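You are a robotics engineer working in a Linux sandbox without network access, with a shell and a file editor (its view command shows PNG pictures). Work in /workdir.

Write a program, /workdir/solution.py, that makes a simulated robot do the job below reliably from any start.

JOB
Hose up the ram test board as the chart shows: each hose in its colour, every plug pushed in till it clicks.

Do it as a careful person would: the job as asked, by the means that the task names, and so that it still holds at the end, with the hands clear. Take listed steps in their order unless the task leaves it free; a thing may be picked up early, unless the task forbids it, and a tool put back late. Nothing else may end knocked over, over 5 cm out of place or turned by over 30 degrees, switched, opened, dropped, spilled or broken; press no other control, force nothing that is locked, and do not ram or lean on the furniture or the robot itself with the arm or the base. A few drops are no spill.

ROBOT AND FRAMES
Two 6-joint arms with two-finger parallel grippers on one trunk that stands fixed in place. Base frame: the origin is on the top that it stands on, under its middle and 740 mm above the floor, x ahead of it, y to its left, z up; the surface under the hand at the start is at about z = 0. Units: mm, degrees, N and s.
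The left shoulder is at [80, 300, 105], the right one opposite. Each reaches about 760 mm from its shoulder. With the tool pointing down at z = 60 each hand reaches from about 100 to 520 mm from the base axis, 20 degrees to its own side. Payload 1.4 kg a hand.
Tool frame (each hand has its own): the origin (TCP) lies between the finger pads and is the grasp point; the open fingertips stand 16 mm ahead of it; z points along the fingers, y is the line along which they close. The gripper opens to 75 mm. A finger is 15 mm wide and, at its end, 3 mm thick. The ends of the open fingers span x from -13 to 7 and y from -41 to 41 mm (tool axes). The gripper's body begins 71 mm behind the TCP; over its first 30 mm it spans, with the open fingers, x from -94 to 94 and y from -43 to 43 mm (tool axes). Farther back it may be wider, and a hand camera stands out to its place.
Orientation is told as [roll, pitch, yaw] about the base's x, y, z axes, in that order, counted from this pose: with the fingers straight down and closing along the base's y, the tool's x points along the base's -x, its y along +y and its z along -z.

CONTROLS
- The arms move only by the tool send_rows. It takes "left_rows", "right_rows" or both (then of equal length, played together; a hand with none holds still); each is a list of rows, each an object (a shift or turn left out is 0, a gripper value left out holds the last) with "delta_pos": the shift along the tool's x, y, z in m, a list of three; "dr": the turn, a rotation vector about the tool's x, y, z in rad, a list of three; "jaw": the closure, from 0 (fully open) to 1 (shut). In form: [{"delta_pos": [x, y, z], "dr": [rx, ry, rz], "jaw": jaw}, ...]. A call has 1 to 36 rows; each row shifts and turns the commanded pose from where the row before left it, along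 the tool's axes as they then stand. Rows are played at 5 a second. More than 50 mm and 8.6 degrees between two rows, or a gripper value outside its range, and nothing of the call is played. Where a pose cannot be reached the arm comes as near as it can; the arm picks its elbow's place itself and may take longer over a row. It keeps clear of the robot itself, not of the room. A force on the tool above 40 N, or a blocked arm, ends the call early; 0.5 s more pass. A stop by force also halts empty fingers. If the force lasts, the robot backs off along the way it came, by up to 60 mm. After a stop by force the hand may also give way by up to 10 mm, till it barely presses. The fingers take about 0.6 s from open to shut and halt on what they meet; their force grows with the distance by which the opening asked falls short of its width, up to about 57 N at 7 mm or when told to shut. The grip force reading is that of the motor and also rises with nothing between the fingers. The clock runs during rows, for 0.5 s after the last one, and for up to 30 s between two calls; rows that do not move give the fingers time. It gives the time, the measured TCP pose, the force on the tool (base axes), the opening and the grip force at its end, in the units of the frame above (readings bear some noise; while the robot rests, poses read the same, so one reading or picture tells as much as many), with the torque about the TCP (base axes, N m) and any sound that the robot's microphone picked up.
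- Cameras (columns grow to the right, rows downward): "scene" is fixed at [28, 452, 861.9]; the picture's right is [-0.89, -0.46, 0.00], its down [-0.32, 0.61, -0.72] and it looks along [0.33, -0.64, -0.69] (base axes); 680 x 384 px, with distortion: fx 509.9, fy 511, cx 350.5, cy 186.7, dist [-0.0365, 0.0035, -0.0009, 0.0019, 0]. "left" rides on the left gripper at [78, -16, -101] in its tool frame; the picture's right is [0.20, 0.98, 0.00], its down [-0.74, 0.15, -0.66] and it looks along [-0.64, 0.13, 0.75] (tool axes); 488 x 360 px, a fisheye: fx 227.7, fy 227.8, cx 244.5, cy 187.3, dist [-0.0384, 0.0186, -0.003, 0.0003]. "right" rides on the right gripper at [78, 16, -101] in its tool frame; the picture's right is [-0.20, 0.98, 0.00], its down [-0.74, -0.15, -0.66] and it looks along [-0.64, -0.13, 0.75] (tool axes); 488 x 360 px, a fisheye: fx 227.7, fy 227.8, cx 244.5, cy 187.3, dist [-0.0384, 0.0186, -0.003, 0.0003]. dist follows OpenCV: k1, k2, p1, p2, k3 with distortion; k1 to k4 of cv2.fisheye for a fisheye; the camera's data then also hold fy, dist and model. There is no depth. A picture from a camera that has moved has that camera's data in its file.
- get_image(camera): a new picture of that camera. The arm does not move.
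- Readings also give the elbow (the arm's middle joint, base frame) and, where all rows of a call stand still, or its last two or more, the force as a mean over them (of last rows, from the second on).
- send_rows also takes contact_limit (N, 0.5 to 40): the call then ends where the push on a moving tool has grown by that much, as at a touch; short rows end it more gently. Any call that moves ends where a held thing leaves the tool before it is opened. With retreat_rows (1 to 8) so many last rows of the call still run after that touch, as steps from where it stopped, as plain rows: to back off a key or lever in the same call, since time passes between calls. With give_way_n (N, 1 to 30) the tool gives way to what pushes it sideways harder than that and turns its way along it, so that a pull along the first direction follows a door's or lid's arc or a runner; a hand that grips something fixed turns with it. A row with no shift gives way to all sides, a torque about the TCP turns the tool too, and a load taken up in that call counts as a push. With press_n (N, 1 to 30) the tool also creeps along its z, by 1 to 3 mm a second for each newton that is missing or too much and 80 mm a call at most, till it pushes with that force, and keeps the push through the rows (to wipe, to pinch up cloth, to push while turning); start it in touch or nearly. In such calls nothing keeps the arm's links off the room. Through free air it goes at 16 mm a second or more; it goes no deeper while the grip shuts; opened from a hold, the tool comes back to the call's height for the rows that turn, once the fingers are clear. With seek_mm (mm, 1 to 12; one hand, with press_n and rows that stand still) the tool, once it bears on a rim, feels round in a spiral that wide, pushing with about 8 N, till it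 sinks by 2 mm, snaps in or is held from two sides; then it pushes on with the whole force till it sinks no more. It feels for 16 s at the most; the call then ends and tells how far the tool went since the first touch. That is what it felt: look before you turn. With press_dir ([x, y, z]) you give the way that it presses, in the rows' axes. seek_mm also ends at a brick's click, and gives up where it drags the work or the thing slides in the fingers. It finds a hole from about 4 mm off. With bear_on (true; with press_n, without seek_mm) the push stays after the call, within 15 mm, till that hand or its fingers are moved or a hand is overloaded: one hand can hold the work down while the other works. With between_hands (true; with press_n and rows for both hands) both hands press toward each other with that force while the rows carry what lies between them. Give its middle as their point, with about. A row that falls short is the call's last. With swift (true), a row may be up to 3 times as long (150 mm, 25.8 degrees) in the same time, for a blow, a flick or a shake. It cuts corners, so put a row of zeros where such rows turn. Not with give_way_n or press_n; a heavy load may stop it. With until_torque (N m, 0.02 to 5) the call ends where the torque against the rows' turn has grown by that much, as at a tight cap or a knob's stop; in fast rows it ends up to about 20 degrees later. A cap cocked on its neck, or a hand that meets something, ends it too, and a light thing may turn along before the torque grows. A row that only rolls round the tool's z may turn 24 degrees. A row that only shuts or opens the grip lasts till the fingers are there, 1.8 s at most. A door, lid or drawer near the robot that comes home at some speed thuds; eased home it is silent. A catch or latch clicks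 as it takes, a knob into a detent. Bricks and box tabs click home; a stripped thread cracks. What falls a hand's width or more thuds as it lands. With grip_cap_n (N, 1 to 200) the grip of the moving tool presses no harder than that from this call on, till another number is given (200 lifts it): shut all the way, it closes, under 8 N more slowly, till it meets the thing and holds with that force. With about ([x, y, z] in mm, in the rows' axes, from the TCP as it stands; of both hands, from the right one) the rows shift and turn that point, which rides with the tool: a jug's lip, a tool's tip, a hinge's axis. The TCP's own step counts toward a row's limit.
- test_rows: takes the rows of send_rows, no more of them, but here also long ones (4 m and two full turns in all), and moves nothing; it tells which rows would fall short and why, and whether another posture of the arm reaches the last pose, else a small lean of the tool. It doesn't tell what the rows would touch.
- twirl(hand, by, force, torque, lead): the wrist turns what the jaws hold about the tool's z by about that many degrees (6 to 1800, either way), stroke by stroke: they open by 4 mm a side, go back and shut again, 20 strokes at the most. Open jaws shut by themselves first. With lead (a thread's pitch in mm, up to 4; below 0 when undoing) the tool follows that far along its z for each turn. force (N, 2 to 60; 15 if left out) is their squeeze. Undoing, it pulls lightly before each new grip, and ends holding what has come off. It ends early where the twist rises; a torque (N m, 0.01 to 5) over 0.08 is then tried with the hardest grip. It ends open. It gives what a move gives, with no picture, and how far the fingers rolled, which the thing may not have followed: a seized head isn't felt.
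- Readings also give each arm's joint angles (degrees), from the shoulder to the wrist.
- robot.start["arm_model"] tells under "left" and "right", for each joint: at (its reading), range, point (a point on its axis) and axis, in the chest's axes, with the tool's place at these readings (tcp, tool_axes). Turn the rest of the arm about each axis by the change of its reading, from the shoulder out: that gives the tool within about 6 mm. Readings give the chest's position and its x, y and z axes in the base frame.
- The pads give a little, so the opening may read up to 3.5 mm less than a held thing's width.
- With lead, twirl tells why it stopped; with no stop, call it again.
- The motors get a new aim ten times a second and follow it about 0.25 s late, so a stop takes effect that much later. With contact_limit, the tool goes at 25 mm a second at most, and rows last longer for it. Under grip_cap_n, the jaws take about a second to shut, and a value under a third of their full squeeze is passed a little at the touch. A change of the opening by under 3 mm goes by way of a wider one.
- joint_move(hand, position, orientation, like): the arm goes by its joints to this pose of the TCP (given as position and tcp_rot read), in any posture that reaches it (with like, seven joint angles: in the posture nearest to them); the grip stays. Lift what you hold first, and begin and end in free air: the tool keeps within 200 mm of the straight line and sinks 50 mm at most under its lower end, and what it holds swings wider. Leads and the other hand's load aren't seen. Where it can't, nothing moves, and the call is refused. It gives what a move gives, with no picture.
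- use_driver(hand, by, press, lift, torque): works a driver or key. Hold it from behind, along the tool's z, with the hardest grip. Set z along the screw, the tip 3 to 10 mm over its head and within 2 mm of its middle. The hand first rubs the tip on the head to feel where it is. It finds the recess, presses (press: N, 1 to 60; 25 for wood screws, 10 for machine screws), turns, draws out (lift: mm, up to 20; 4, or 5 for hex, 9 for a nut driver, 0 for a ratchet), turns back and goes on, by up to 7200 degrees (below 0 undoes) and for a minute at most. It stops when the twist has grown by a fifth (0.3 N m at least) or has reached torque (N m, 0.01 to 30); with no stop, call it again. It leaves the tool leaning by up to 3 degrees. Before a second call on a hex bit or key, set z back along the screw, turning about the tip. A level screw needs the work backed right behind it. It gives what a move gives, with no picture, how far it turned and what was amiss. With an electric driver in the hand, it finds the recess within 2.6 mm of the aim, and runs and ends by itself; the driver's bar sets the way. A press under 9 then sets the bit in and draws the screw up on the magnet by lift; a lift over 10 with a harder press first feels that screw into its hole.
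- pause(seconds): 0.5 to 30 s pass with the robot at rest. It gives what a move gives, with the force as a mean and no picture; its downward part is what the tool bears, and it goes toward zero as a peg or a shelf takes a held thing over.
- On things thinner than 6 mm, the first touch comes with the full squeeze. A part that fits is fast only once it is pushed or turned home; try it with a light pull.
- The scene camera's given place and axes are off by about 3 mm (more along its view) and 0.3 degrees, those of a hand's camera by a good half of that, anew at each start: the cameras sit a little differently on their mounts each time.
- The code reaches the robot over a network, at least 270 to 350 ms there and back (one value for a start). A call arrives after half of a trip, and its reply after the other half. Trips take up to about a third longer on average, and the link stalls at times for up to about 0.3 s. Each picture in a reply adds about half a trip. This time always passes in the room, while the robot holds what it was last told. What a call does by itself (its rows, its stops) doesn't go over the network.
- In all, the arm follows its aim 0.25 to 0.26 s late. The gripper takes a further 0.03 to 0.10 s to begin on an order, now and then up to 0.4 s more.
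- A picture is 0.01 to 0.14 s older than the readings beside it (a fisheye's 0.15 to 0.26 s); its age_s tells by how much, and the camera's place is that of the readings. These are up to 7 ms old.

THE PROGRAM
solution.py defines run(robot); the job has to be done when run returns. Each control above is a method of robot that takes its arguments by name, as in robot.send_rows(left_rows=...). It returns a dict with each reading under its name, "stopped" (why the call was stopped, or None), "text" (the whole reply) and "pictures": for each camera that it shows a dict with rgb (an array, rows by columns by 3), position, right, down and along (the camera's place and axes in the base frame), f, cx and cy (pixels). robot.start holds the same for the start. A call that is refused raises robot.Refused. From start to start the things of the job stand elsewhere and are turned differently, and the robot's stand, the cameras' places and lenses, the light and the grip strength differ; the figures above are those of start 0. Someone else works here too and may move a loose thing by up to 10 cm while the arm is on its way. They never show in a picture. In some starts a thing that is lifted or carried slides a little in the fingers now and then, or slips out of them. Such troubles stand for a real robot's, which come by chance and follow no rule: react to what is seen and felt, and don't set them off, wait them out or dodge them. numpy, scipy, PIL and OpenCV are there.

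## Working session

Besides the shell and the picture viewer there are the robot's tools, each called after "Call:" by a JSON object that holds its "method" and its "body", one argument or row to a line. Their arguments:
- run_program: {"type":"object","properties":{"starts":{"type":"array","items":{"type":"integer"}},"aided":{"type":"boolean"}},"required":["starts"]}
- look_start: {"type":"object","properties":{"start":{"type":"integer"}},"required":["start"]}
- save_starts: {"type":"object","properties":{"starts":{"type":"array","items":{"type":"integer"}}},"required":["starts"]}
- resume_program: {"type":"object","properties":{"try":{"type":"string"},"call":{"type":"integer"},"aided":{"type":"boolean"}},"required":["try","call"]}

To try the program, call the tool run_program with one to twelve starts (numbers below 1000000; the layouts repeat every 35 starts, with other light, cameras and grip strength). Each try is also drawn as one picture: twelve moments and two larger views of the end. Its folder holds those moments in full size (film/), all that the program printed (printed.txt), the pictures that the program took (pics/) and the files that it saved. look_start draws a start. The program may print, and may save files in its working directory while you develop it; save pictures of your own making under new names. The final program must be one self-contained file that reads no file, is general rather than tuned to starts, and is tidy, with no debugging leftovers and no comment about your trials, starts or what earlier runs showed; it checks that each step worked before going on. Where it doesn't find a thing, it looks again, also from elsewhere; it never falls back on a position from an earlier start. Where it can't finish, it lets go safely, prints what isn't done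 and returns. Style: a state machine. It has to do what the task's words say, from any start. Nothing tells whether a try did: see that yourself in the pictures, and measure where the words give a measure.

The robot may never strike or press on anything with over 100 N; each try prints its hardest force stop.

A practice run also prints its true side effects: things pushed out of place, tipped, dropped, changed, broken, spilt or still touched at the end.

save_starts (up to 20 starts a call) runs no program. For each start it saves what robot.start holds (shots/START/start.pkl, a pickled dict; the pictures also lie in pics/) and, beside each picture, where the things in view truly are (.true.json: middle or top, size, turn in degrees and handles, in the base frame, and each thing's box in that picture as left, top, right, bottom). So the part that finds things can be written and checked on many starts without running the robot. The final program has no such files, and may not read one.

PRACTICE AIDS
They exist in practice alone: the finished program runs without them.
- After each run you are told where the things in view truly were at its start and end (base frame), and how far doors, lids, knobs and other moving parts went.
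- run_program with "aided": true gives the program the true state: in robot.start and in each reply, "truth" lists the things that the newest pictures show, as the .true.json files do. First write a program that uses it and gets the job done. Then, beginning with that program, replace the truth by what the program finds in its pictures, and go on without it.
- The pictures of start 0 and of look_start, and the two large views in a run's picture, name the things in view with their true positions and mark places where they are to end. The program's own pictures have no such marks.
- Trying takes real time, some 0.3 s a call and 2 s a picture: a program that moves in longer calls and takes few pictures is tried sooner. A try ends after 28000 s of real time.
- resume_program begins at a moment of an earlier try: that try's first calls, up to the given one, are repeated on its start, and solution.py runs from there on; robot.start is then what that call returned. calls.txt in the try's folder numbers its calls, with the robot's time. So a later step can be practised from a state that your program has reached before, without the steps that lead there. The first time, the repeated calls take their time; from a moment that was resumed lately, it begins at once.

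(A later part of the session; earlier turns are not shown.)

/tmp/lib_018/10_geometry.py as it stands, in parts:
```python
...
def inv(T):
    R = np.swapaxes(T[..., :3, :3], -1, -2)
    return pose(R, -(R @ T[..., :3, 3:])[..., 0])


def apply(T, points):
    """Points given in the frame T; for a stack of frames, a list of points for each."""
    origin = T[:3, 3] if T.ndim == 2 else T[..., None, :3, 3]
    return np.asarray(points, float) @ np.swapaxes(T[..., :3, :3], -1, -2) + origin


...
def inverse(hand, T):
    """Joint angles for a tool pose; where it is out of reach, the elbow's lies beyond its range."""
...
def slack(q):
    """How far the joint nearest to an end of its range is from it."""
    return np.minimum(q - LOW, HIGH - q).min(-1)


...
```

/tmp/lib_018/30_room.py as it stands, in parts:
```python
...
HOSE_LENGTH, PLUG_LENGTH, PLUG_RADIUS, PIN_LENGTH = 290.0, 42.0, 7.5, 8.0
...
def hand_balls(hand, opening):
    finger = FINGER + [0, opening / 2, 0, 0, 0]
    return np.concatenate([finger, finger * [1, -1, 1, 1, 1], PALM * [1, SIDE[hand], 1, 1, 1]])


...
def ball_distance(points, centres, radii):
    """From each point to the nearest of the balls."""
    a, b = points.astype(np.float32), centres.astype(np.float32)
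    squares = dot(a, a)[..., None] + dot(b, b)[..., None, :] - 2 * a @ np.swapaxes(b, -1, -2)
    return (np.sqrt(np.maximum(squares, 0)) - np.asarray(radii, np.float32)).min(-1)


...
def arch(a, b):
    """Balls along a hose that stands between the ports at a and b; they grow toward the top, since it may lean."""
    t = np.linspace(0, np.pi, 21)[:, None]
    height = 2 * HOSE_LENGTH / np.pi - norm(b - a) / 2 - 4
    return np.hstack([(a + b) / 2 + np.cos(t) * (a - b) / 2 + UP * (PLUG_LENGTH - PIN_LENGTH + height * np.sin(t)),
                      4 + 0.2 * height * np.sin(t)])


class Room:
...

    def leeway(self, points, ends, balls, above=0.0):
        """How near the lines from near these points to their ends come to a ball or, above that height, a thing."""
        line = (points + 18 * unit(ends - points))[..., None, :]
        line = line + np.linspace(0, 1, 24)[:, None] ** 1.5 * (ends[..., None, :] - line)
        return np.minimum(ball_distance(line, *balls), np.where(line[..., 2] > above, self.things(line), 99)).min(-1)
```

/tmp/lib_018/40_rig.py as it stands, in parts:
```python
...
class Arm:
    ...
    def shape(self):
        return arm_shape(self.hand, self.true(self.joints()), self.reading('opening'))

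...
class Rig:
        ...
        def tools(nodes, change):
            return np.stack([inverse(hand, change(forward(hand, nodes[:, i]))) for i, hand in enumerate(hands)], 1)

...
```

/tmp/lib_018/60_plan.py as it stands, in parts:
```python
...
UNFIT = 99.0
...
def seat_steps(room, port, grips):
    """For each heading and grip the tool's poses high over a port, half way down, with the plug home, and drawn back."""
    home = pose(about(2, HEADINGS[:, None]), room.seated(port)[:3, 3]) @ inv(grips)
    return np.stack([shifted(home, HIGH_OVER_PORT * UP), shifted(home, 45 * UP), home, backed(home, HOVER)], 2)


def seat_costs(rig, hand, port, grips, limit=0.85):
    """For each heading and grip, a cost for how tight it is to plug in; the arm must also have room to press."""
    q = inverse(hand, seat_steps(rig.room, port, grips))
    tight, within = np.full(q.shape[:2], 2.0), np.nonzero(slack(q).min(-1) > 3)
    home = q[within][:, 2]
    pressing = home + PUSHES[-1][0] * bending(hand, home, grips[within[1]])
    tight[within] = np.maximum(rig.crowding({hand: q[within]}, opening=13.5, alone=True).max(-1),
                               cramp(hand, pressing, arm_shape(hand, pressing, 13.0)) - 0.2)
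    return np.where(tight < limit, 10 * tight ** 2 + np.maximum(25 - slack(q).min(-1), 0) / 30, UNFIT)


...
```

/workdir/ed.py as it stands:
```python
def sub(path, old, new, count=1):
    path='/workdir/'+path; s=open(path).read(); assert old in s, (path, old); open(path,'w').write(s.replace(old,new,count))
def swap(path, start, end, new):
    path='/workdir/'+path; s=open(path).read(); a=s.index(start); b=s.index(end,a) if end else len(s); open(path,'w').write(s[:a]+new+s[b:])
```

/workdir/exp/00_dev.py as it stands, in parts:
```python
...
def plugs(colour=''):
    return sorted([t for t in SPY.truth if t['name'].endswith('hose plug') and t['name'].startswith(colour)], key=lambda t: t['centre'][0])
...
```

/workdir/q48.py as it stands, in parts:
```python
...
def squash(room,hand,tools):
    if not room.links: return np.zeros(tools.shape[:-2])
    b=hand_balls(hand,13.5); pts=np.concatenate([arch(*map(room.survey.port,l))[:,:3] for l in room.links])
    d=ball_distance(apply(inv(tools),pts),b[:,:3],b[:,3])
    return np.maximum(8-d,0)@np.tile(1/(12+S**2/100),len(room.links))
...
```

```bash
cd /workdir; python3 q43.py > /tmp/q43_before.txt; python3 - <<'E'
from ed import *
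sub('lib/30_room.py','''    def leeway(self''','''    def squash(self, hand, tools):
        """How hard a hand at each of these poses bears on the hoses that are in; they are stiffest near their plugs."""
        balls, total = hand_balls(hand, 2 * PLUG_RADIUS), np.zeros(tools.shape[:-2])
        for link in self.links:
            points = arch(*map(self.survey.port, link))[:, :3]
            from_plug = HOSE_LENGTH / 2 - np.abs(np.linspace(-0.5, 0.5, len(points))) * HOSE_LENGTH
            depth = np.maximum(8 - ball_distance(apply(inv(tools), points), balls[:, :3], balls[:, 3]), 0)
            total += depth @ (100 / (1200 + from_plug ** 2))
        return total

    def leeway(self''')
swap('lib/60_plan.py','    q = inverse(hand, seat_steps','    tight, within','''    steps = seat_steps(rig.room, port, grips)
    q = inverse(hand, steps)
''')
sub('lib/60_plan.py','''    return np.where(tight < limit, 10 * tight ** 2 + np.maximum(25 - slack(q).min(-1), 0) / 30, UNFIT)''','''    costs = 10 * tight ** 2 + np.maximum(25 - slack(q).min(-1), 0) / 30 + 5 * rig.room.squash(hand, steps[:, :, 2])
    return np.where(tight < limit, costs, UNFIT)''')
E
./mk.sh e8; cat dev.py | head -20; python3 q43.py > /tmp/q43_after.txt; diff -y -W 330 /tmp/q43_before.txt /tmp/q43_after.txt | cut -c1-330 | expand | sed 's/  */ /g'
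```

```text
import json,glob,os,pickle,sys
for f in sorted(glob.glob('/workdir/lib/*.py')): exec(compile(open(f).read(),f,'exec'))
np.set_printoptions(precision=2,suppress=True,linewidth=200)
def load(path):
    d=json.load(open(path[:-4]+'.json')); d['rgb']=cv2.imread(path)[...,::-1].copy(); return Picture(d)
def rundir(run,start=None): return glob.glob(f'/workdir/runs/{run:03d}_start{"*" if start is None else start}')[0]
def pic(run,start,n):
    return load([f for f in glob.glob(rundir(run,start)+'/pics/*.png') if int(os.path.basename(f).split('_')[0])==n][0])
def save(im,name='a',s=1):
    im=np.clip(im,0,255).astype(np.uint8)
    if s!=1: im=cv2.resize(im,None,fx=s,fy=s,interpolation=cv2.INTER_CUBIC)
    cv2.imwrite(f'/workdir/view/{name}.png',im[...,::-1] if im.ndim==3 else im)
BOARDS={**{k:(230,-120) for k in(7,34)},28:(228,-166),29:(242,-22),8:(284,-169),26:(284,-169),0:(385,-270),30:(385,-270),6:(385,-215),33:(385,-215),18:(340,-226),**{k:(383,-70) for k in(4,21,24,32)},31:(380,-120),**{k:(338,-122) for k in(16,17,25)},1:(336,-166)}
def board_of(s): return BOARDS.get(s%35,(385,30))
def shots(run,start,tag=None):
    d=rundir(run,start); out=[]; woods={h:[] for h in SIDE}
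    fs=sorted(glob.glob(d+'/pics/*.png'),key=lambda f:int(os.path.basename(f).split('_')[0]))[3:]
    by=dict(zip([int(l.split()[0]) for l in open(d+'/calls.txt') if 'get_image' in l],fs))
    for n,a in pickle.load(open(d+'/pics.pkl','rb')).items():
        f=by[n]
(385, 30) (385, 30)
 left TAIL2 hd -75 sl 61 c 0.5 phi 83 soft 944@52 | right A2 hd 20 sl 61 c 0.0 phi -2 soft 944@52 | left TAIL2 hd -75 sl 61 c 0.5 phi 83 soft 944@52 | right A2 hd 20 sl 61 c 0.0 phi -2 soft 944@52 | 
 left TAIL1 hd -75 sl 61 c 0.6 phi 98 soft 28@16 | right A1 hd -5 sl 61 c 0.0 phi -12 soft 28@29 | left TAIL1 hd -75 sl 61 c 0.6 phi 98 soft 28@16 | right A1 hd -5 sl 61 c 0.0 phi -12 soft 28@29 | 
 right NOSE2 hd 95 sl 61 c 0.5 phi -88 soft 37@14 | left B2 hd 10 sl 61 c 1.7 phi 7 soft 5@14 | right NOSE2 hd 95 sl 61 c 0.5 phi -88 soft 37@14 | left B2 hd 10 sl 61 c 1.7 phi 7 soft 5@14 | 
 right P hd -10 sl 61 c 2.8 phi -100 soft 0@29 | left OUT hd -75 sl 61 c 0.0 phi 15 soft 98@16 | right P hd -10 sl 61 c 2.8 phi -100 soft 0@29 | left OUT hd -75 sl 61 c 0.0 phi 15 soft 98@16 | 
 right B1 hd -5 sl 61 c 2.7 phi -56 soft -4@14 | left NOSE1 hd -85 sl 61 c 0.1 phi 44 soft 31@38 | right B1 hd -5 sl 61 c 2.7 phi -56 soft -4@14 | left NOSE1 hd -85 sl 61 c 0.1 phi 44 soft 31@38 | 
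 19.0 | 20.5
(235, -120) (235, -120)
 left OUT hd -105 sl 61 c 0.0 phi -15 soft 944@52 | right P hd 120 sl 55 c 2.3 phi 30 soft 944@52 | left OUT hd -105 sl 61 c 0.0 phi -15 soft 944@52 | right P hd 120 sl 55 c 2.3 phi 30 soft 944@52 | 
 right NOSE2 hd 65 sl 61 c 1.1 phi -118 soft 157@14 | left B2 hd -50 sl 61 c 0.2 phi -53 soft 29@47 | right NOSE2 hd 65 sl 61 c 1.1 phi -118 soft 157@14 | left B2 hd -50 sl 61 c 0.2 phi -53 soft 29@47 | 
 right TAIL2 hd 75 sl 61 c 6.4 phi -127 soft -43@39 | left A2 hd -35 sl 61 c 1.5 phi -57 soft 9@16 | | left TAIL2 hd -115 sl 58 c 0.9 phi 43 soft 50@ 1 | left A2 hd -35 sl 61 c 1.5 phi -57 soft 9@16 | 
 left TAIL1 hd -115 sl 58 c 1.2 phi 58 soft 30@ 1 | right A1 hd 10 sl 58 c 3.5 phi 3 soft -3@14 | left TAIL1 hd -115 sl 58 c 1.2 phi 58 soft 30@ 1 | right A1 hd 10 sl 58 c 3.5 phi 3 soft -3@14 | 
 right B1 hd 5 sl 55 c 6.1 phi -46 soft -14@29 | left NOSE1 hd -110 sl 61 c 0.0 phi 19 soft 49@29 | | right B1 hd 5 sl 55 c 6.2 phi -46 soft -14@29 | left NOSE1 hd -110 sl 61 c 0.0 phi 19 soft 49@29 | 
 15.5 | 16.4
(235, -170) (235, -170)
 right TAIL2 hd 70 sl 61 c 1.0 phi -132 soft 944@52 | left A2 hd -55 sl 61 c 0.4 phi -77 soft 944@52 | | right NOSE2 hd 55 sl 61 c 1.9 phi -128 soft 944@52 | left B2 hd -75 sl 61 c 0.5 phi -78 soft 944@52 | 
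 > left TAIL2 hd -75 sl 61 c 0.5 phi 83 soft 46@19 | left A2 hd -65 sl 61 c 1.4 phi -87 soft 14@16 | 
 right TAIL1 hd -25 sl 55 c 5.3 phi 148 soft 3@36 | left A1 hd -65 sl 61 c 0.3 phi -72 soft 46@19 | right TAIL1 hd -25 sl 55 c 5.3 phi 148 soft 3@36 | left A1 hd -65 sl 61 c 0.3 phi -72 soft 46@19 | 
 right NOSE1 hd 10 sl 61 c 3.7 phi 139 soft -2@30 | left B1 hd -25 sl 61 c 3.5 phi -76 soft -11@14 | | right NOSE1 hd 10 sl 61 c 3.7 phi 139 soft -2@30 | left B1 hd -25 sl 61 c 4.6 phi -76 soft -11@14 | 
 left OUT hd -100 sl 61 c 0.0 phi -10 soft 63@14 | right P hd 10 sl 58 c 5.0 phi -80 soft -11@29 | left OUT hd -100 sl 61 c 0.0 phi -10 soft 63@14 | right P hd 10 sl 58 c 5.0 phi -80 soft -11@29 | 
 right NOSE2 hd 55 sl 61 c 1.9 phi -128 soft 19@14 | left B2 hd -75 sl 55 c 6.7 phi -78 soft -32@33 | | 16.1
 13.6 <
(235, -20) (235, -20)
 right NOSE2 hd 90 sl 61 c 0.5 phi -93 soft 944@52 | left B2 hd -65 sl 61 c 0.3 phi -68 soft 944@52 | | left OUT hd -105 sl 55 c 2.0 phi -15 soft 944@52 | right P hd 45 sl 61 c 0.1 phi -45 soft 944@52 | 
 left TAIL2 hd -75 sl 61 c 0.5 phi 83 soft 46@19 | right A2 hd 15 sl 61 c 3.2 phi -7 soft -10@29 | | right A1 hd 115 sl 55 c 3.1 phi 108 soft 14@29 | left TAIL1 hd -75 sl 61 c 1.7 phi 98 soft 13@38 | 
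 left OUT hd -105 sl 55 c 2.0 phi -15 soft 149@14 | right P hd 45 sl 61 c 0.2 phi -45 soft 26@30 | | right B1 hd 105 sl 61 c 1.3 phi 54 soft 11@19 | left NOSE1 hd -95 sl 61 c 0.1 phi 34 soft 38@38 | 
 left TAIL1 hd -75 sl 61 c 1.6 phi 98 soft 13@38 | right A1 hd 35 sl 58 c 3.4 phi 28 soft 2@36 | | right TAIL2 hd 75 sl 61 c 1.7 phi -127 soft 14@14 | left A2 hd -5 sl 55 c 3.6 phi -27 soft 3@10 | 
 right B1 hd 25 sl 58 c 4.4 phi -26 soft -17@29 | left NOSE1 hd -95 sl 61 c 0.1 phi 34 soft 38@38 | | right NOSE2 hd 90 sl 61 c 0.5 phi -93 soft 34@14 | left B2 hd -10 sl 58 c 3.4 phi -13 soft -5@14 | 
 17.4 | 19.3
(285, -170) (285, -170)
 right NOSE2 hd 55 sl 61 c 1.0 phi -128 soft 944@52 | left B2 hd -55 sl 61 c 0.2 phi -58 soft 944@52 | right NOSE2 hd 55 sl 61 c 1.0 phi -128 soft 944@52 | left B2 hd -55 sl 61 c 0.2 phi -58 soft 944@52 | 
 right TAIL2 hd -50 sl 55 c 4.8 phi 108 soft 29@29 | left A2 hd -65 sl 61 c 1.4 phi -87 soft 14@16 | right TAIL2 hd -50 sl 55 c 4.8 phi 108 soft 29@29 | left A2 hd -65 sl 61 c 1.4 phi -87 soft 14@16 | 
 left TAIL1 hd -75 sl 61 c 0.6 phi 98 soft 28@16 | right A1 hd -10 sl 58 c 1.3 phi -17 soft 27@29 | | left OUT hd -90 sl 61 c 0.0 phi 0 soft 162@ 4 | right P hd 0 sl 61 c 0.6 phi -90 soft 60@29 | 
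 right NOSE1 hd -30 sl 61 c 1.2 phi 99 soft 28@36 | left B1 hd -25 sl 61 c 3.5 phi -76 soft -11@14 | | left TAIL1 hd -115 sl 58 c 1.0 phi 58 soft 30@ 1 | right A1 hd -5 sl 61 c 3.3 phi -12 soft -6@14 | 
 left OUT hd -90 sl 61 c 0.0 phi 0 soft 68@14 | right P hd 0 sl 61 c 3.1 phi -90 soft -4@29 | | right B1 hd -15 sl 55 c 6.0 phi -66 soft -11@14 | left NOSE1 hd -110 sl 61 c 0.0 phi 19 soft 49@29 | 
 15.4 | 16.0
(385, -270) (385, -270)
 right NOSE2 hd 50 sl 61 c 1.0 phi -133 soft 944@52 | right B2 hd 30 sl 61 c 0.0 phi 27 soft 944@52 | right NOSE2 hd 50 sl 61 c 1.0 phi -133 soft 944@52 | right B2 hd 30 sl 61 c 0.0 phi 27 soft 944@52 | 
 right TAIL2 hd -60 sl 58 c 1.3 phi 98 soft 36@29 | left A2 hd -65 sl 64 c 2.6 phi -87 soft 14@16 | right TAIL2 hd -60 sl 58 c 1.3 phi 98 soft 36@29 | left A2 hd -65 sl 64 c 2.6 phi -87 soft 14@16 | 
 left TAIL1 hd -75 sl 61 c 0.8 phi 98 soft 28@16 | right A1 hd -35 sl 61 c 0.1 phi -42 soft 39@19 | left TAIL1 hd -75 sl 61 c 0.8 phi 98 soft 28@16 | right A1 hd -35 sl 61 c 0.1 phi -42 soft 39@19 | 
 right P hd -25 sl 61 c 2.3 phi -115 soft 6@19 | left OUT hd -90 sl 61 c 0.0 phi 0 soft 96@ 4 | right P hd -25 sl 61 c 2.3 phi -115 soft 6@19 | left OUT hd -90 sl 61 c 0.0 phi 0 soft 96@ 4 | 
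 right B1 hd -30 sl 64 c 4.7 phi -81 soft -12@14 | left NOSE1 hd -95 sl 61 c 0.1 phi 34 soft 38@38 | | right B1 hd -30 sl 64 c 7.1 phi -81 soft -12@14 | left NOSE1 hd -95 sl 61 c 0.1 phi 34 soft 38@38 | 
 14.2 14.2
(385, -220) (385, -220)
 right NOSE2 hd 60 sl 61 c 1.0 phi -123 soft 944@52 | left B2 hd -65 sl 64 c 1.2 phi -68 soft 944@52 | right NOSE2 hd 60 sl 61 c 1.0 phi -123 soft 944@52 | left B2 hd -65 sl 64 c 1.2 phi -68 soft 944@52 | 
 left TAIL2 hd -75 sl 61 c 0.7 phi 83 soft 46@19 | right A2 hd -45 sl 61 c 1.5 phi -67 soft 10@16 | left TAIL2 hd -75 sl 61 c 0.7 phi 83 soft 46@19 | right A2 hd -45 sl 61 c 1.5 phi -67 soft 10@16 | 
 left TAIL1 hd -75 sl 61 c 0.6 phi 98 soft 28@16 | right A1 hd -25 sl 61 c 0.1 phi -32 soft 36@29 | left TAIL1 hd -75 sl 61 c 0.6 phi 98 soft 28@16 | right A1 hd -25 sl 61 c 0.1 phi -32 soft 36@29 | 
 right P hd -25 sl 61 c 2.3 phi -115 soft 6@19 | left OUT hd -90 sl 61 c 0.0 phi 0 soft 96@ 4 | | right NOSE1 hd -35 sl 61 c 0.5 phi 94 soft 32@36 | left B1 hd -20 sl 61 c 3.7 phi -71 soft -10@14 | 
 right B1 hd -25 sl 61 c 3.6 phi -76 soft -11@14 | left NOSE1 hd -100 sl 61 c 0.1 phi 29 soft 42@38 | | right P hd -25 sl 61 c 2.3 phi -115 soft 6@19 | left OUT hd -90 sl 61 c 0.0 phi 0 soft 68@14 | 
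 15.1 | 14.1
(335, -220) (335, -220)
 right NOSE2 hd 50 sl 61 c 1.0 phi -133 soft 944@52 | left B2 hd -65 sl 61 c 0.3 phi -68 soft 944@52 | right NOSE2 hd 50 sl 61 c 1.0 phi -133 soft 944@52 | left B2 hd -65 sl 61 c 0.3 phi -68 soft 944@52 | 
 right TAIL2 hd -55 sl 58 c 1.6 phi 103 soft 34@29 | left A2 hd -65 sl 61 c 1.4 phi -87 soft 14@16 | right TAIL2 hd -55 sl 58 c 1.6 phi 103 soft 34@29 | left A2 hd -65 sl 61 c 1.4 phi -87 soft 14@16 | 
 left TAIL1 hd -75 sl 61 c 0.6 phi 98 soft 28@16 | right A1 hd -25 sl 61 c 0.4 phi -32 soft 36@29 | left TAIL1 hd -75 sl 61 c 0.6 phi 98 soft 28@16 | right A1 hd -25 sl 61 c 0.4 phi -32 soft 36@29 | 
 right NOSE1 hd -30 sl 61 c 0.6 phi 99 soft 28@36 | left B1 hd -30 sl 61 c 3.9 phi -81 soft -13@14 | | right NOSE1 hd -30 sl 61 c 0.6 phi 99 soft 28@36 | left B1 hd -30 sl 61 c 6.3 phi -81 soft -13@14 | 
 right P hd -15 sl 61 c 2.6 phi -105 soft 3@29 | left OUT hd -90 sl 61 c 0.0 phi 0 soft 68@14 | right P hd -15 sl 61 c 2.6 phi -105 soft 3@29 | left OUT hd -90 sl 61 c 0.0 phi 0 soft 68@14 | 
 15.3 | 14.3
(385, -70) (385, -70)
 right NOSE2 hd 80 sl 61 c 0.6 phi -103 soft 944@52 | left B2 hd -5 sl 61 c 0.0 phi -8 soft 944@52 | right NOSE2 hd 80 sl 61 c 0.6 phi -103 soft 944@52 | left B2 hd -5 sl 61 c 0.0 phi -8 soft 944@52 | 
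 left TAIL2 hd -75 sl 61 c 0.5 phi 83 soft 46@19 | right A2 hd -25 sl 61 c 1.6 phi -47 soft 7@19 | left TAIL2 hd -75 sl 61 c 0.5 phi 83 soft 46@19 | right A2 hd -25 sl 61 c 1.6 phi -47 soft 7@19 | 
 left TAIL1 hd -75 sl 61 c 0.6 phi 98 soft 28@16 | right A1 hd -5 sl 61 c 0.0 phi -12 soft 28@29 | left TAIL1 hd -75 sl 61 c 0.6 phi 98 soft 28@16 | right A1 hd -5 sl 61 c 0.0 phi -12 soft 28@29 | 
 right P hd -15 sl 61 c 2.6 phi -105 soft 3@29 | left OUT hd -90 sl 61 c 0.0 phi 0 soft 96@ 4 | right P hd -15 sl 61 c 2.6 phi -105 soft 3@29 | left OUT hd -90 sl 61 c 0.0 phi 0 soft 96@ 4 | 
 right B1 hd -5 sl 61 c 2.7 phi -56 soft -4@14 | left NOSE1 hd -95 sl 61 c 0.1 phi 34 soft 38@38 | right B1 hd -5 sl 61 c 2.7 phi -56 soft -4@14 | left NOSE1 hd -95 sl 61 c 0.1 phi 34 soft 38@38 | 
 17.3 | 15.7
(385, -120) (385, -120)
 right NOSE2 hd 75 sl 61 c 0.7 phi -108 soft 944@52 | left B2 hd -20 sl 61 c 0.0 phi -23 soft 944@52 | right NOSE2 hd 75 sl 61 c 0.7 phi -108 soft 944@52 | left B2 hd -20 sl 61 c 0.0 phi -23 soft 944@52 | 
 left TAIL2 hd -75 sl 61 c 0.5 phi 83 soft 46@19 | right A2 hd -30 sl 61 c 1.6 phi -52 soft 8@19 | left TAIL2 hd -75 sl 61 c 0.5 phi 83 soft 46@19 | right A2 hd -30 sl 61 c 1.6 phi -52 soft 8@19 | 
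 left TAIL1 hd -75 sl 61 c 0.6 phi 98 soft 28@16 | right A1 hd -5 sl 61 c 0.0 phi -12 soft 28@29 | left TAIL1 hd -75 sl 61 c 0.6 phi 98 soft 28@16 | right A1 hd -5 sl 61 c 0.0 phi -12 soft 28@29 | 
 right P hd -20 sl 61 c 2.4 phi -110 soft 5@29 | left OUT hd -90 sl 61 c 0.0 phi 0 soft 96@ 4 | right P hd -20 sl 61 c 2.4 phi -110 soft 5@29 | left OUT hd -90 sl 61 c 0.0 phi 0 soft 96@ 4 | 
 right B1 hd -5 sl 61 c 2.7 phi -56 soft -4@14 | left NOSE1 hd -100 sl 61 c 0.1 phi 29 soft 42@38 | right B1 hd -5 sl 61 c 2.7 phi -56 soft -4@14 | left NOSE1 hd -100 sl 61 c 0.1 phi 29 soft 42@38 | 
 18.0 | 14.3
(335, -120) (335, -120)
 right NOSE2 hd 70 sl 61 c 0.8 phi -113 soft 944@52 | left B2 hd -30 sl 61 c 0.1 phi -33 soft 944@52 | right NOSE2 hd 70 sl 61 c 0.8 phi -113 soft 944@52 | left B2 hd -30 sl 61 c 0.1 phi -33 soft 944@52 | 
 left TAIL2 hd -75 sl 61 c 0.5 phi 83 soft 46@19 | right A2 hd -20 sl 61 c 1.9 phi -42 soft 5@29 | left TAIL2 hd -75 sl 61 c 0.5 phi 83 soft 46@19 | right A2 hd -20 sl 61 c 1.9 phi -42 soft 5@29 | 
 left TAIL1 hd -75 sl 61 c 0.6 phi 98 soft 28@16 | right A1 hd -5 sl 61 c 0.0 phi -12 soft 28@29 | left TAIL1 hd -75 sl 61 c 0.6 phi 98 soft 28@16 | right A1 hd -5 sl 61 c 0.0 phi -12 soft 28@29 | 
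 right P hd -10 sl 61 c 2.7 phi -100 soft 0@29 | left OUT hd -90 sl 61 c 0.0 phi 0 soft 96@ 4 | right P hd -10 sl 61 c 2.7 phi -100 soft 0@29 | left OUT hd -90 sl 61 c 0.0 phi 0 soft 96@ 4 | 
 right B1 hd -10 sl 61 c 2.9 phi -61 soft -6@14 | left NOSE1 hd -105 sl 61 c 0.0 phi 24 soft 45@38 | right B1 hd -10 sl 61 c 2.9 phi -61 soft -6@14 | left NOSE1 hd -105 sl 61 c 0.0 phi 24 soft 45@38 | 
 17.8 | 15.7
(335, -170) (335, -170)
 right NOSE2 hd 60 sl 61 c 0.9 phi -123 soft 944@52 | left B2 hd -40 sl 61 c 0.1 phi -43 soft 944@52 | right NOSE2 hd 60 sl 61 c 0.9 phi -123 soft 944@52 | left B2 hd -40 sl 61 c 0.1 phi -43 soft 944@52 | 
 left TAIL2 hd -75 sl 61 c 0.5 phi 83 soft 46@19 | right A2 hd -30 sl 61 c 2.5 phi -52 soft 8@19 | left TAIL2 hd -75 sl 61 c 0.5 phi 83 soft 46@19 | right A2 hd -30 sl 61 c 2.5 phi -52 soft 8@19 | 
 left TAIL1 hd -75 sl 61 c 0.6 phi 98 soft 28@16 | right A1 hd -15 sl 61 c 0.0 phi -22 soft 32@29 | left TAIL1 hd -75 sl 61 c 0.6 phi 98 soft 28@16 | right A1 hd -15 sl 61 c 0.0 phi -22 soft 32@29 | 
 right P hd -10 sl 61 c 2.7 phi -100 soft 0@29 | left OUT hd -90 sl 61 c 0.0 phi 0 soft 96@ 4 | right P hd -10 sl 61 c 2.7 phi -100 soft 0@29 | left OUT hd -90 sl 61 c 0.0 phi 0 soft 96@ 4 | 
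 right B1 hd -20 sl 61 c 3.4 phi -71 soft -10@14 | left NOSE1 hd -110 sl 61 c 0.0 phi 19 soft 49@29 | | right B1 hd -20 sl 61 c 3.6 phi -71 soft -10@14 | left NOSE1 hd -110 sl 61 c 0.0 phi 19 soft 49@29 | 
 17.4 | 16.0
```

```bash
cd /workdir; grep -n -E "STATE|SETBACK|inspect|lost|found|tight way|held" runs/018_start83/log.txt | cut -c1-260 | tail -62
```

```text
45:[141 582] STATE hand_over ('blue', 'TAIL1', 'A1') ['left'] 
46:[144 605]   inspect right [ 360.1 -196.1   62.2] hd 0
47:[152 641]   lost; truth [([330, -41, 55], -76, 1), ([420, -100, 335], -56, 93), ([428, -1, 162], -147, 59), ([441, 3, 56], -21, 2)]
48:[152 641]   SETBACK hand_over the blue plug is not where it was expected line [1576, 1883, 1443] ['inspect', 'inspect']
49:[152 641] STATE hand_over ('blue', 'TAIL1', 'A1') ['left'] 
50:[155 660]   inspect right [ 332.3 -232.7   61.8] hd 0
51:[163 694]   lost; truth [([330, -41, 55], -76, 2), ([401, -178, 357], -125, 123), ([438, -1, 162], 167, 66), ([441, 3, 56], -21, 2)]
52:[163 694]   SETBACK hand_over the blue plug is not where it was expected line [1576, 1883, 1443] ['inspect', 'inspect']
53:[163 694] STATE hand_over ('blue', 'TAIL1', 'A1') ['left'] 
54:[166 717]   inspect right [ 422.1 -206.7   74.2] hd 0
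55:[174 741]   lost; truth [([330, -41, 55], -76, 2), ([438, -1, 162], 168, 66), ([441, 3, 56], -21, 2), ([471, -137, 375], -121, 127)]
56:[174 741]   SETBACK hand_over the blue plug is not where it was expected line [1576, 1883, 1443] ['inspect', 'inspect']
57:[174 741] STATE hand_over ('blue', 'TAIL1', 'A1') ['left'] 
58:[177 758]   inspect right [ 408.3 -213.8   82.8] hd 0
59:[185 786]   lost; truth [([330, -41, 55], -76, 2), ([441, 3, 56], -21, 2), ([444, 7, 139], -175, 48), ([462, -162, 390], -146, 139)]
60:[185 786]   SETBACK hand_over the blue plug is not where it was expected line [1576, 1883, 1443] ['inspect', 'inspect']
61:[185 786] STATE hand_over ('blue', 'TAIL1', 'A1') ['left'] 
62:[188 805]   inspect right [ 392.  -230.5   85.8] hd 0
63:[192 815]   found [ 372.5 -195.2   74.2] off [-19.5  35.3 -11.6] hd -0 tilt 5 scores [0.93, 0.73] truth blue  [1.5 0.2 0.8] tilt 4 yaw -155.0
64:[192 815]   held [ 479.9 -167.7  390.6] x_z -0.14 rise -35 drift [ -5.9 -40.7 -11.5]
69:[197 832] STATE let_go ('blue', 'TAIL1', 'A1') ['left', 'right'] 
71:[201 852] STATE hand_over ('blue', 'TAIL1', 'A1') ['right'] 
72:[204 873]   inspect left [247.1 116.9  63.3] hd 0
73:[208 889]   found [248.7  75.2  69.5] off [  1.5 -41.7   6.2] hd -79 tilt 5 scores [0.89, 0.89] truth blue  [0.3 0.8 0.5] tilt 2 yaw 7.0
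74:[208 889]   held [133.1  27.2 253.4] x_z -0.21 rise 57 drift [-25.1 -30.7   6.3]
79:[215 915] STATE plug_first ('blue', 'TAIL1', 'A1') ['left', 'right'] 
84:[227 958] STATE plug_second ('blue', 'TAIL1', 'A1') ['right'] TAIL1
89:[239 1014] STATE pick ('orange', 'NOSE2', 'B2') [] 
90:[239 1014]   inspect right [ 185.6 -395.3    7.5] hd 10
91:[243 1040]   found [ 185.6 -397.3   11.1] off [-0.  -2.   3.6] hd 10 tilt 94 scores [0.9, 0.95] truth orang [ 2.4  0.3 -3.1] tilt 91 yaw -80.0
95:[252 1072] STATE hand_over ('orange', 'NOSE2', 'B2') ['right'] 
96:[254 1087]   inspect left [133.5  51.4  72.6] hd 0
97:[258 1103]   found [118.6   8.3  80.7] off [-14.9 -43.1   8.2] hd 20 tilt 8 scores [0.74, 0.71] truth orang [ 0.4  2.7 -1.7] tilt 6 yaw 152.0
98:[258 1103]   held [280.2  29.4 272. ] x_z -0.28 rise 49 drift [ 9.2 46.7  9. ]
103:[265 1128] STATE plug_first ('orange', 'NOSE2', 'B2') ['left', 'right'] 
120:[310 1300] STATE plug_second ('orange', 'NOSE2', 'B2') ['left'] NOSE2
125:[324 1352] STATE pick ('black', 'OUT', 'P') [] 
126:[324 1352]   inspect left [271.  282.5   7.5] hd 1
127:[328 1367]   found [269.4 283.    7. ] off [-1.6  0.5 -0.5] hd 1 tilt 94 scores [0.87, 0.85] truth black [ 0.6 -1.   0. ] tilt 92 yaw -89.0
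131:[336 1398] STATE hand_over ('black', 'OUT', 'P') ['left'] 
132:[339 1417]   inspect right [205.   -9.3  65.3] hd 0
133:[343 1429]   found [162.8  -7.7  80.9] off [-42.2   1.5  15.6] hd 85 tilt 12 scores [0.74, 0.8] truth black [ 3.2 -4.3  0.1] tilt 6 yaw 111.0
134:[343 1429]   held [186.9 130.7 247.2] x_z -0.31 rise 71 drift [ -2.7 -42.4  15.7]
139:[349 1452] STATE plug_first ('black', 'OUT', 'P') ['left', 'right'] 
144:[359 1493] STATE plug_second ('black', 'OUT', 'P') ['left'] P
149:[379 1597] STATE pick ('orange', 'NOSE1', 'B1') [] 
150:[379 1597]   inspect right [ 461.8 -173.8    7.5] hd -154
151:[383 1631]   found [ 476.4 -161.1    4.1] off [14.6 12.6 -3.4] hd -165 tilt 95 scores [0.87, 0.9] truth orang [1.6 0.1 2.9] tilt 91 yaw -165.0
152:[383 1631]   SETBACK pick the plug cannot be reached line [1480] []
153:[385 1645] STATE pick ('orange', 'NOSE1', 'B1') [] 
154:[385 1645]   inspect right [ 475.2 -162.2    7.5] hd -164
155:[389 1672]   found [ 475.6 -161.2    4.2] off [ 0.4  1.1 -3.3] hd -165 tilt 91 scores [0.92, 0.95] truth orang [2.4 0.2 2.8] tilt 91 yaw -165.0
159:[399 1711] STATE hand_over ('orange', 'NOSE1', 'B1') ['right'] 
160:[401 1727]   inspect left [160.2  13.1  85.5] hd 0
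161:[407 1750]   found [ 80.  -27.1 149. ] off [-80.2 -40.2  63.4] hd 9 tilt 12 scores [0.5, 0.75] truth orang [-1.   0.1 -4. ] tilt 10 yaw 119.0
162:[407 1750]   held [286.6   6.1 371.9] x_z -0.64 rise -11 drift [79.8 49.3 63.1]
167:[413 1770] STATE let_go ('orange', 'NOSE1', 'B1') ['left', 'right'] 
169:[418 1798] STATE hand_over ('orange', 'NOSE1', 'B1') ['left'] 
170:[421 1817]   inspect right [ 389.7 -234.8   58.2] hd 0
171:[425 1829]   found [ 450.4 -232.8   75.5] off [60.7  2.  17.3] hd 107 tilt 19 scores [0.74, 0.81] truth orang [0.6 1.8 2.5] tilt 17 yaw 179.0
172:[425 1829]   held [443.8 -96.5 273.9] x_z -0.26 rise 36 drift [-16.7  61.6  18.2]
177:[432 1852] STATE plug_first ('orange', 'NOSE1', 'B1') ['left', 'right'] 
```

```bash
cd /workdir; grep -h -E "CUT|REFUSED|NO ROUTE|^   to |edge" runs/018_start*/log.txt | cut -c1-520; grep -H "SETBACK" runs/018_start*/log.txt | sed 's/runs.018_start//; s/.log.txt//' | cut -c1-130
```

```text
[148 538] NO ROUTE from right [ 41.   7. 112.  50.  33. -73.] tcp [219.  -4. 100.] slack 31; left [ 79. -32. 103.  57. 141. -48.] tcp [256. 133. 341.] slack 31; crowd 0.61 hose 0.61 cramp -1.14 
   to right [ 21.  15.  91.  66. 151.  82.] tcp [ 438. -288.  154.] slack 22; left [ 76.  42.  84. -27. 128. -16.] tcp [ 335. -274.  135.] slack 50; crowd 0.45 hose 0.45 cramp -1.52
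[148 538]    edge 31 right [ 41.   7. 112.  50.  33. -73.] tcp [219.  -4. 100.] slack 31; left [ 79. -32. 103.  57. 141. -48.] tcp [256. 133. 341.] slack 31; crowd 0.61 hose 0.61 cramp -1.14
[148 538]    edge 65 arm -1@42 right [ 22.  -9.  95.  61. 106.  17.] tcp [ 360. -214.  225.] slack 27; arm -1@15 left [ 89.  24.  70.  16. 152. -12.] tcp [ 234. -193.  301.] slack 26; crowd 2.92 hose 1.44 cramp -2.00
[148 538]    edge 16 right [ 14.  -3.  97.  58. 163.  89.] tcp [ 414. -362.  268.] slack 15; left [ 81.  49.  69. -29. 136. -15.] tcp [ 296. -320.  172.] slack 42; crowd 0.71 hose 0.46 cramp -0.58
[208 798]    REFUSED send_rows row 1 steps farther than a row can; nothing moved
[352 1419] NO ROUTE from left [ 14. -32. 149.  16.  53. -28.] tcp [290. 159.  94.] slack 26; right [44.  2. 81. 31. 91. 88.] tcp [372.  71. 363.] slack 30; crowd 0.68 hose 0.68 cramp -1.27 
   to left [ 74.   2.  69.  73.  66. -74.] tcp [133. -61. 303.] slack 15; right [154.  14. 141.  64. 153. -43.] tcp [  1. -90.  91.] slack 19; crowd 0.67 hose 0.67 cramp -0.08
[352 1419]    edge 27 left [ 14. -32. 149.  16.  53. -28.] tcp [290. 159.  94.] slack 26; right [44.  2. 81. 31. 91. 88.] tcp [372.  71. 363.] slack 30; crowd 0.68 hose 0.68 cramp -1.27
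[352 1419]    edge 62 left [ 79. -42. 127.  41.  81. -52.] tcp [118.  47. 220.] slack 46; hard -37@46 soft 15@16 right [105. -13. 136.  44. 146.   0.] tcp [138. -75. 107.] slack 32; crowd 3.49 hose 1.78 cramp 0.54
[352 1419]    edge 43 left [ 90. -36. 108.  60.  80. -71.] tcp [ 69.  53. 277.] slack 28; hard -1@29 right [129. -10. 146.  51. 166. -36.] tcp [ 96. -81. 148.] slack 12; crowd 1.10 hose 0.84 cramp 0.46
[352 1419]    edge 17 left [ 66.   7.  55.  84.  60. -82.] tcp [167. -52. 334.] slack 4; right [142.  -5. 152.  52. 158. -63.] tcp [ 57. -84. 111.] slack 20; crowd 0.75 hose 0.75 cramp 0.73
[352 1419]    edge 9 left [ 74.   2.  69.  73.  66. -74.] tcp [133. -61. 303.] slack 15; right [154.  14. 141.  64. 153. -43.] tcp [  1. -90.  91.] slack 19; crowd 0.67 hose 0.67 cramp -0.08
[248 946]    CUT hard 14@43 right [ 30. -42. 175. -33. 111.  -6.] tcp [ 321. -213.   99.] slack -0; crowd 1.27 hose 0.42 cramp 1.27 path [[29.0, -47.0, 149.0, 20.0, 107.0, 4.0], [30.0, -50.0, 165.0, -6.0, 110.0, -2.0], [29.0, -43.0, 175.0, -32.0, 109.0, -7.0], [29.0, -44.0, 175.0, -34.0, 109.0, -8.0]] other [ 57.1  14.7  55.5  64.6  70.6 -22.5] F [0.6, 1.6, 0.4]
[403 1577]    CUT right [113.  -3.  40.  58.  90. -29.] tcp [-39.  22. 540.] slack 20; crowd 0.90 hose 0.00 cramp -1.27 path [[84.0, 20.0, 74.0, 76.0, 86.0, -21.0], [94.0, 10.0, 55.0, 68.0, 86.0, -33.0], [104.0, 2.0, 38.0, 61.0, 86.0, -44.0], [121.0, -7.0, 40.0, 55.0, 94.0, -13.0], [137.0, -17.0, 42.0, 48.0, 102.0, 20.0]] other [-34.4 -37.4 130.5  36.4  90.    0. ] F [0.3, 0.8, 1.4]
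[160 621]    CUT left [ 84.  19.  65.  39.  94. -21.] tcp [ 147. -218.  274.] slack 45; crowd 0.90 hose 0.46 cramp -2.96 path [[77.0, 33.0, 68.0, 24.0, 85.0, -0.0], [84.0, 20.0, 65.0, 38.0, 95.0, -23.0], [88.0, 11.0, 63.0, 47.0, 101.0, -38.0], [83.0, 14.0, 59.0, 47.0, 108.0, -57.0]] other [-38.8 -28.2 120.7  34.1  90.   -0. ] F [-0.8, 1.6, 2.6]
[161 621]    REFUSED joint_move it found no way there; nothing moved
70:[148 538]   SETBACK plug_first there is no free way for the arm line [1654, 1077, 1828, 1072] ['travel', 'route', 'route']
70:[208 798]   SETBACK plug_second row 1 steps farther than a row can; nothing moved line [1667, 1622, 1609, 1915, 916, 903, 1963,
75:[380 1484]   SETBACK hand_over the orange plug has moved line [1585, 1897, 1458] ['take', 'take']
77:[323 1311]   SETBACK pick the orange plug is not where it was expected line [1477, 1883, 1443] ['inspect', 'inspect']
77:[352 1419]   SETBACK let_go there is no free way for the arm line [1592, 1077, 1828, 1072] ['travel', 'route', 'route']
79:[248 946]   SETBACK hand_over a move was cut short line [1585, 1897, 1462, 876, 870, 1963, 968] ['take', 'take', 'settle', 'mov
79:[260 988]   SETBACK hand_over the black plug is not where it was expected line [1576, 1883, 1443] ['inspect', 'inspect']
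83:[130 526]   SETBACK hand_over the blue plug is not where it was expected line [1576, 1883, 1443] ['inspect', 'inspect']
83:[141 582]   SETBACK hand_over the blue plug is not where it was expected line [1576, 1883, 1443] ['inspect', 'inspect']
83:[152 641]   SETBACK hand_over the blue plug is not where it was expected line [1576, 1883, 1443] ['inspect', 'inspect']
83:[163 694]   SETBACK hand_over the blue plug is not where it was expected line [1576, 1883, 1443] ['inspect', 'inspect']
83:[174 741]   SETBACK hand_over the blue plug is not where it was expected line [1576, 1883, 1443] ['inspect', 'inspect']
83:[185 786]   SETBACK hand_over the blue plug is not where it was expected line [1576, 1883, 1443] ['inspect', 'inspect']
83:[383 1631]   SETBACK pick the plug cannot be reached line [1480] []
86:[255 1008]   SETBACK search no orange plug is to be seen within reach line [1407] []
86:[271 1083]   SETBACK search no orange plug is to be seen within reach line [1407] []
86:[289 1151]   SETBACK search no orange plug is to be seen within reach line [1407] []
86:[311 1229]   SETBACK search no orange plug is to be seen within reach line [1407] []
86:[328 1301]   SETBACK search no orange plug is to be seen within reach line [1407] []
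86:[354 1392]   SETBACK pick the plug cannot be reached line [1480] []
86:[358 1404]   SETBACK search no orange plug is to be seen within reach line [1407] []
86:[382 1490]   SETBACK pick the plug cannot be reached line [1480] []
86:[386 1503]   SETBACK search no orange plug is to be seen within reach line [1407] []
86:[403 1577]   SETBACK search a move was cut short line [1408, 1353, 1124, 1087, 1963, 968] ['look_around', 'view', 'travel', 'pl
86:[408 1599]   SETBACK search no orange plug is to be seen within reach line [1407] []
98:[146 559]   SETBACK check the orange hose has come out line [1756] []
98:[160 621]   SETBACK unplug a move was cut short line [1730, 1511, 1087, 1963, 968] ['hoist', 'travel', 'play', 'play']
98:[171 672]   SETBACK hand_over the orange plug has moved line [1585, 1897, 1458] ['take', 'take']
98:[186 731]   SETBACK hand_over the fingers did not shut on the plug alone line [1585, 1897, 1469] ['take', 'take']
98:[201 789]   SETBACK hand_over the fingers did not shut on the plug alone line [1585, 1897, 1469] ['take', 'take']
98:[272 1055]   SETBACK check the blue hose has come out line [1756] []
98:[396 1572]   SETBACK hand_over the fingers did not shut on the plug alone line [1585, 1897, 1469] ['take', 'take']
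98:[405 1614]   SETBACK hand_over the blue plug has moved line [1585, 1897, 1458] ['take', 'take']
98:[416 1662]   SETBACK hand_over the blue plug is not where it was expected line [1576, 1883, 1443] ['inspect', 'inspect']
98:[426 1715]   SETBACK hand_over the blue plug has moved line [1585, 1897, 1458] ['take', 'take']
98:[444 1794]   SETBACK hand_over the fingers did not shut on the plug alone line [1585, 1897, 1469] ['take', 'take']
```

```bash
cd /workdir; grep -h -E "^\[.*\]   exact" runs/018_start*/log.txt | sed -E 's/.*\] ([0-9.]+) \[.*/\1/' | sort -n | tail -25 | tr '\n' ' '; echo; grep -h -c exact runs/018_start*/log.txt | tr '\n' ' '; grep -H -B3 -A3 -E "exact \[.*\] (1[0-9]|[2-9][0-9])\.[0-9] " runs/018_start*/log.txt | sed 's/runs.018_start//; s/.log.txt//' | cut -c1-200 | grep -E "exact|found|take|SETB"
```

```text
3.9 4.0 4.1 4.5 4.5 4.6 4.8 5.1 5.1 5.2 5.5 6.2 6.5 7.0 7.1 8.4 8.5 9.5 10.1 10.3 13.1 13.4 14.9 17.7 22.6 
16 16 17 19 16 19 16 17 17 16 22 19 70-[277 1061]   found [178.2 -66.    9.4] off [2.1 1.7 1.9] hd 19 tilt 85 scores [0.9, 0.83] truth black [-2.2 -2.  -2.4] tilt 92 yaw -84.0
70:[279 1068]   exact [-0.8 -1.  -1.2] 14.9 [0.86, 0.77, 0.84, 0.84]
70-[279 1068]   exact [ 0.1 -0.1  0. ] 0.6 [0.85]
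70-[284 1086]   take left op 14.7 hd 7 slant 61 at [-5.5  0.  12.3] tipz 0.2 crowd 0.63
72-[293 1164]   found [ 314.2 -346.7    8.7] off [ 1.1 -1.2  1.2] hd 11 tilt 75 scores [0.87, 0.92] truth orang [-2.2  0.7 -0.7] tilt 91 yaw -88.0
72:[295 1173]   exact [-1.7 -0.1  0. ] 17.7 [0.83, 0.92, 0.86, 0.86]
72-[295 1173]   exact [1.2 0.1 0. ] 0.9 [0.86]
72-[299 1187]   take right op 13.0 hd 1 slant 62 at [-5.4  0.  11.1] tipz -0.6 crowd 1.44
79-[245 930]   found [ 348.4 -208.7  105.4] off [56.3 16.8 10. ] hd 87 tilt 6 scores [0.86, 0.76] truth black [-1.4  3.7  0.6] tilt 4 yaw -159.0
79:[247 941]   exact [2.6 1.4 1.1] 22.6 [0.84, 0.69, 0.91, 0.91]
79-[248 946]   take right op 40.0 hd 11 
86-[193 750]   found [209.9 241.8  10.6] off [ 9.8 -4.7  3.1] hd -27 tilt 81 scores [0.71, 0.83] truth black [ 0.1  0.2 -2.6] tilt 91 yaw -116.0
86:[195 759]   exact [-1.6  0.8 -0.5] 13.1 [0.68, 0.83, 0.79, 0.79]
86-[195 759]   exact [ 0.6 -0.2  0. ] 1.2 [0.81]
86-[199 773]   take left op 12.9 hd -28 slant 58 at [-10.8   0.   14.4] tipz 5.0 crowd 1.53
98-[93 356]   found [190.7 110.3   8.5] off [2.4 0.9 1. ] hd -2 tilt 78 scores [0.97, 0.96] truth blue  [-0.7 -0.3 -0.5] tilt 91 yaw -91.0
98:[95 365]   exact [-1.1 -0.5 -0.6] 10.3 [0.81, 0.99, 0.96, 0.96]
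98-[95 365]   exact [-0.  -0.3 -0. ] 0.1 [0.99]
98-[98 376]   take left op 13.0 hd -2 slant 61 at [-5.2  0.  10.2] tipz -1.1 crowd 0.95
99-[189 747]   found [378.5 297.1   1.5] off [ 1.6 -0.2 -6. ] hd -176 tilt 73 scores [0.73, 0.85] truth black [ 4.5 -2.1  5.5] tilt 91 yaw 91.0
99:[191 756]   exact [ 1.   0.1 -0.3] 13.4 [0.73, 0.85, 0.85, 0.85]
99-[191 756]   exact [-2.3 -0.7 -0. ] 0.5 [0.86]
99-[196 775]   take left op 11.9 hd 0 slant -64 at [-4.5  0.   9.6] tipz -3.3 crowd 0.90
99-[319 1356]   found [ 49.5 -48.7 148.8] off [ -1.4 -11.2  -3.3] hd 3 tilt 40 scores [0.97, 0.98] truth blue  [ 0.5 -2.3  1.2] tilt 35 yaw -65.0
99:[321 1366]   exact [ 0.6 -1.   1.7] 10.1 [0.95, 0.98, 0.93, 0.93]
99-[325 1380]   take right op 14.4 hd 74 slant 64 at [-6.2  0.   7.9] tipz 143.6 crowd 0.51
```

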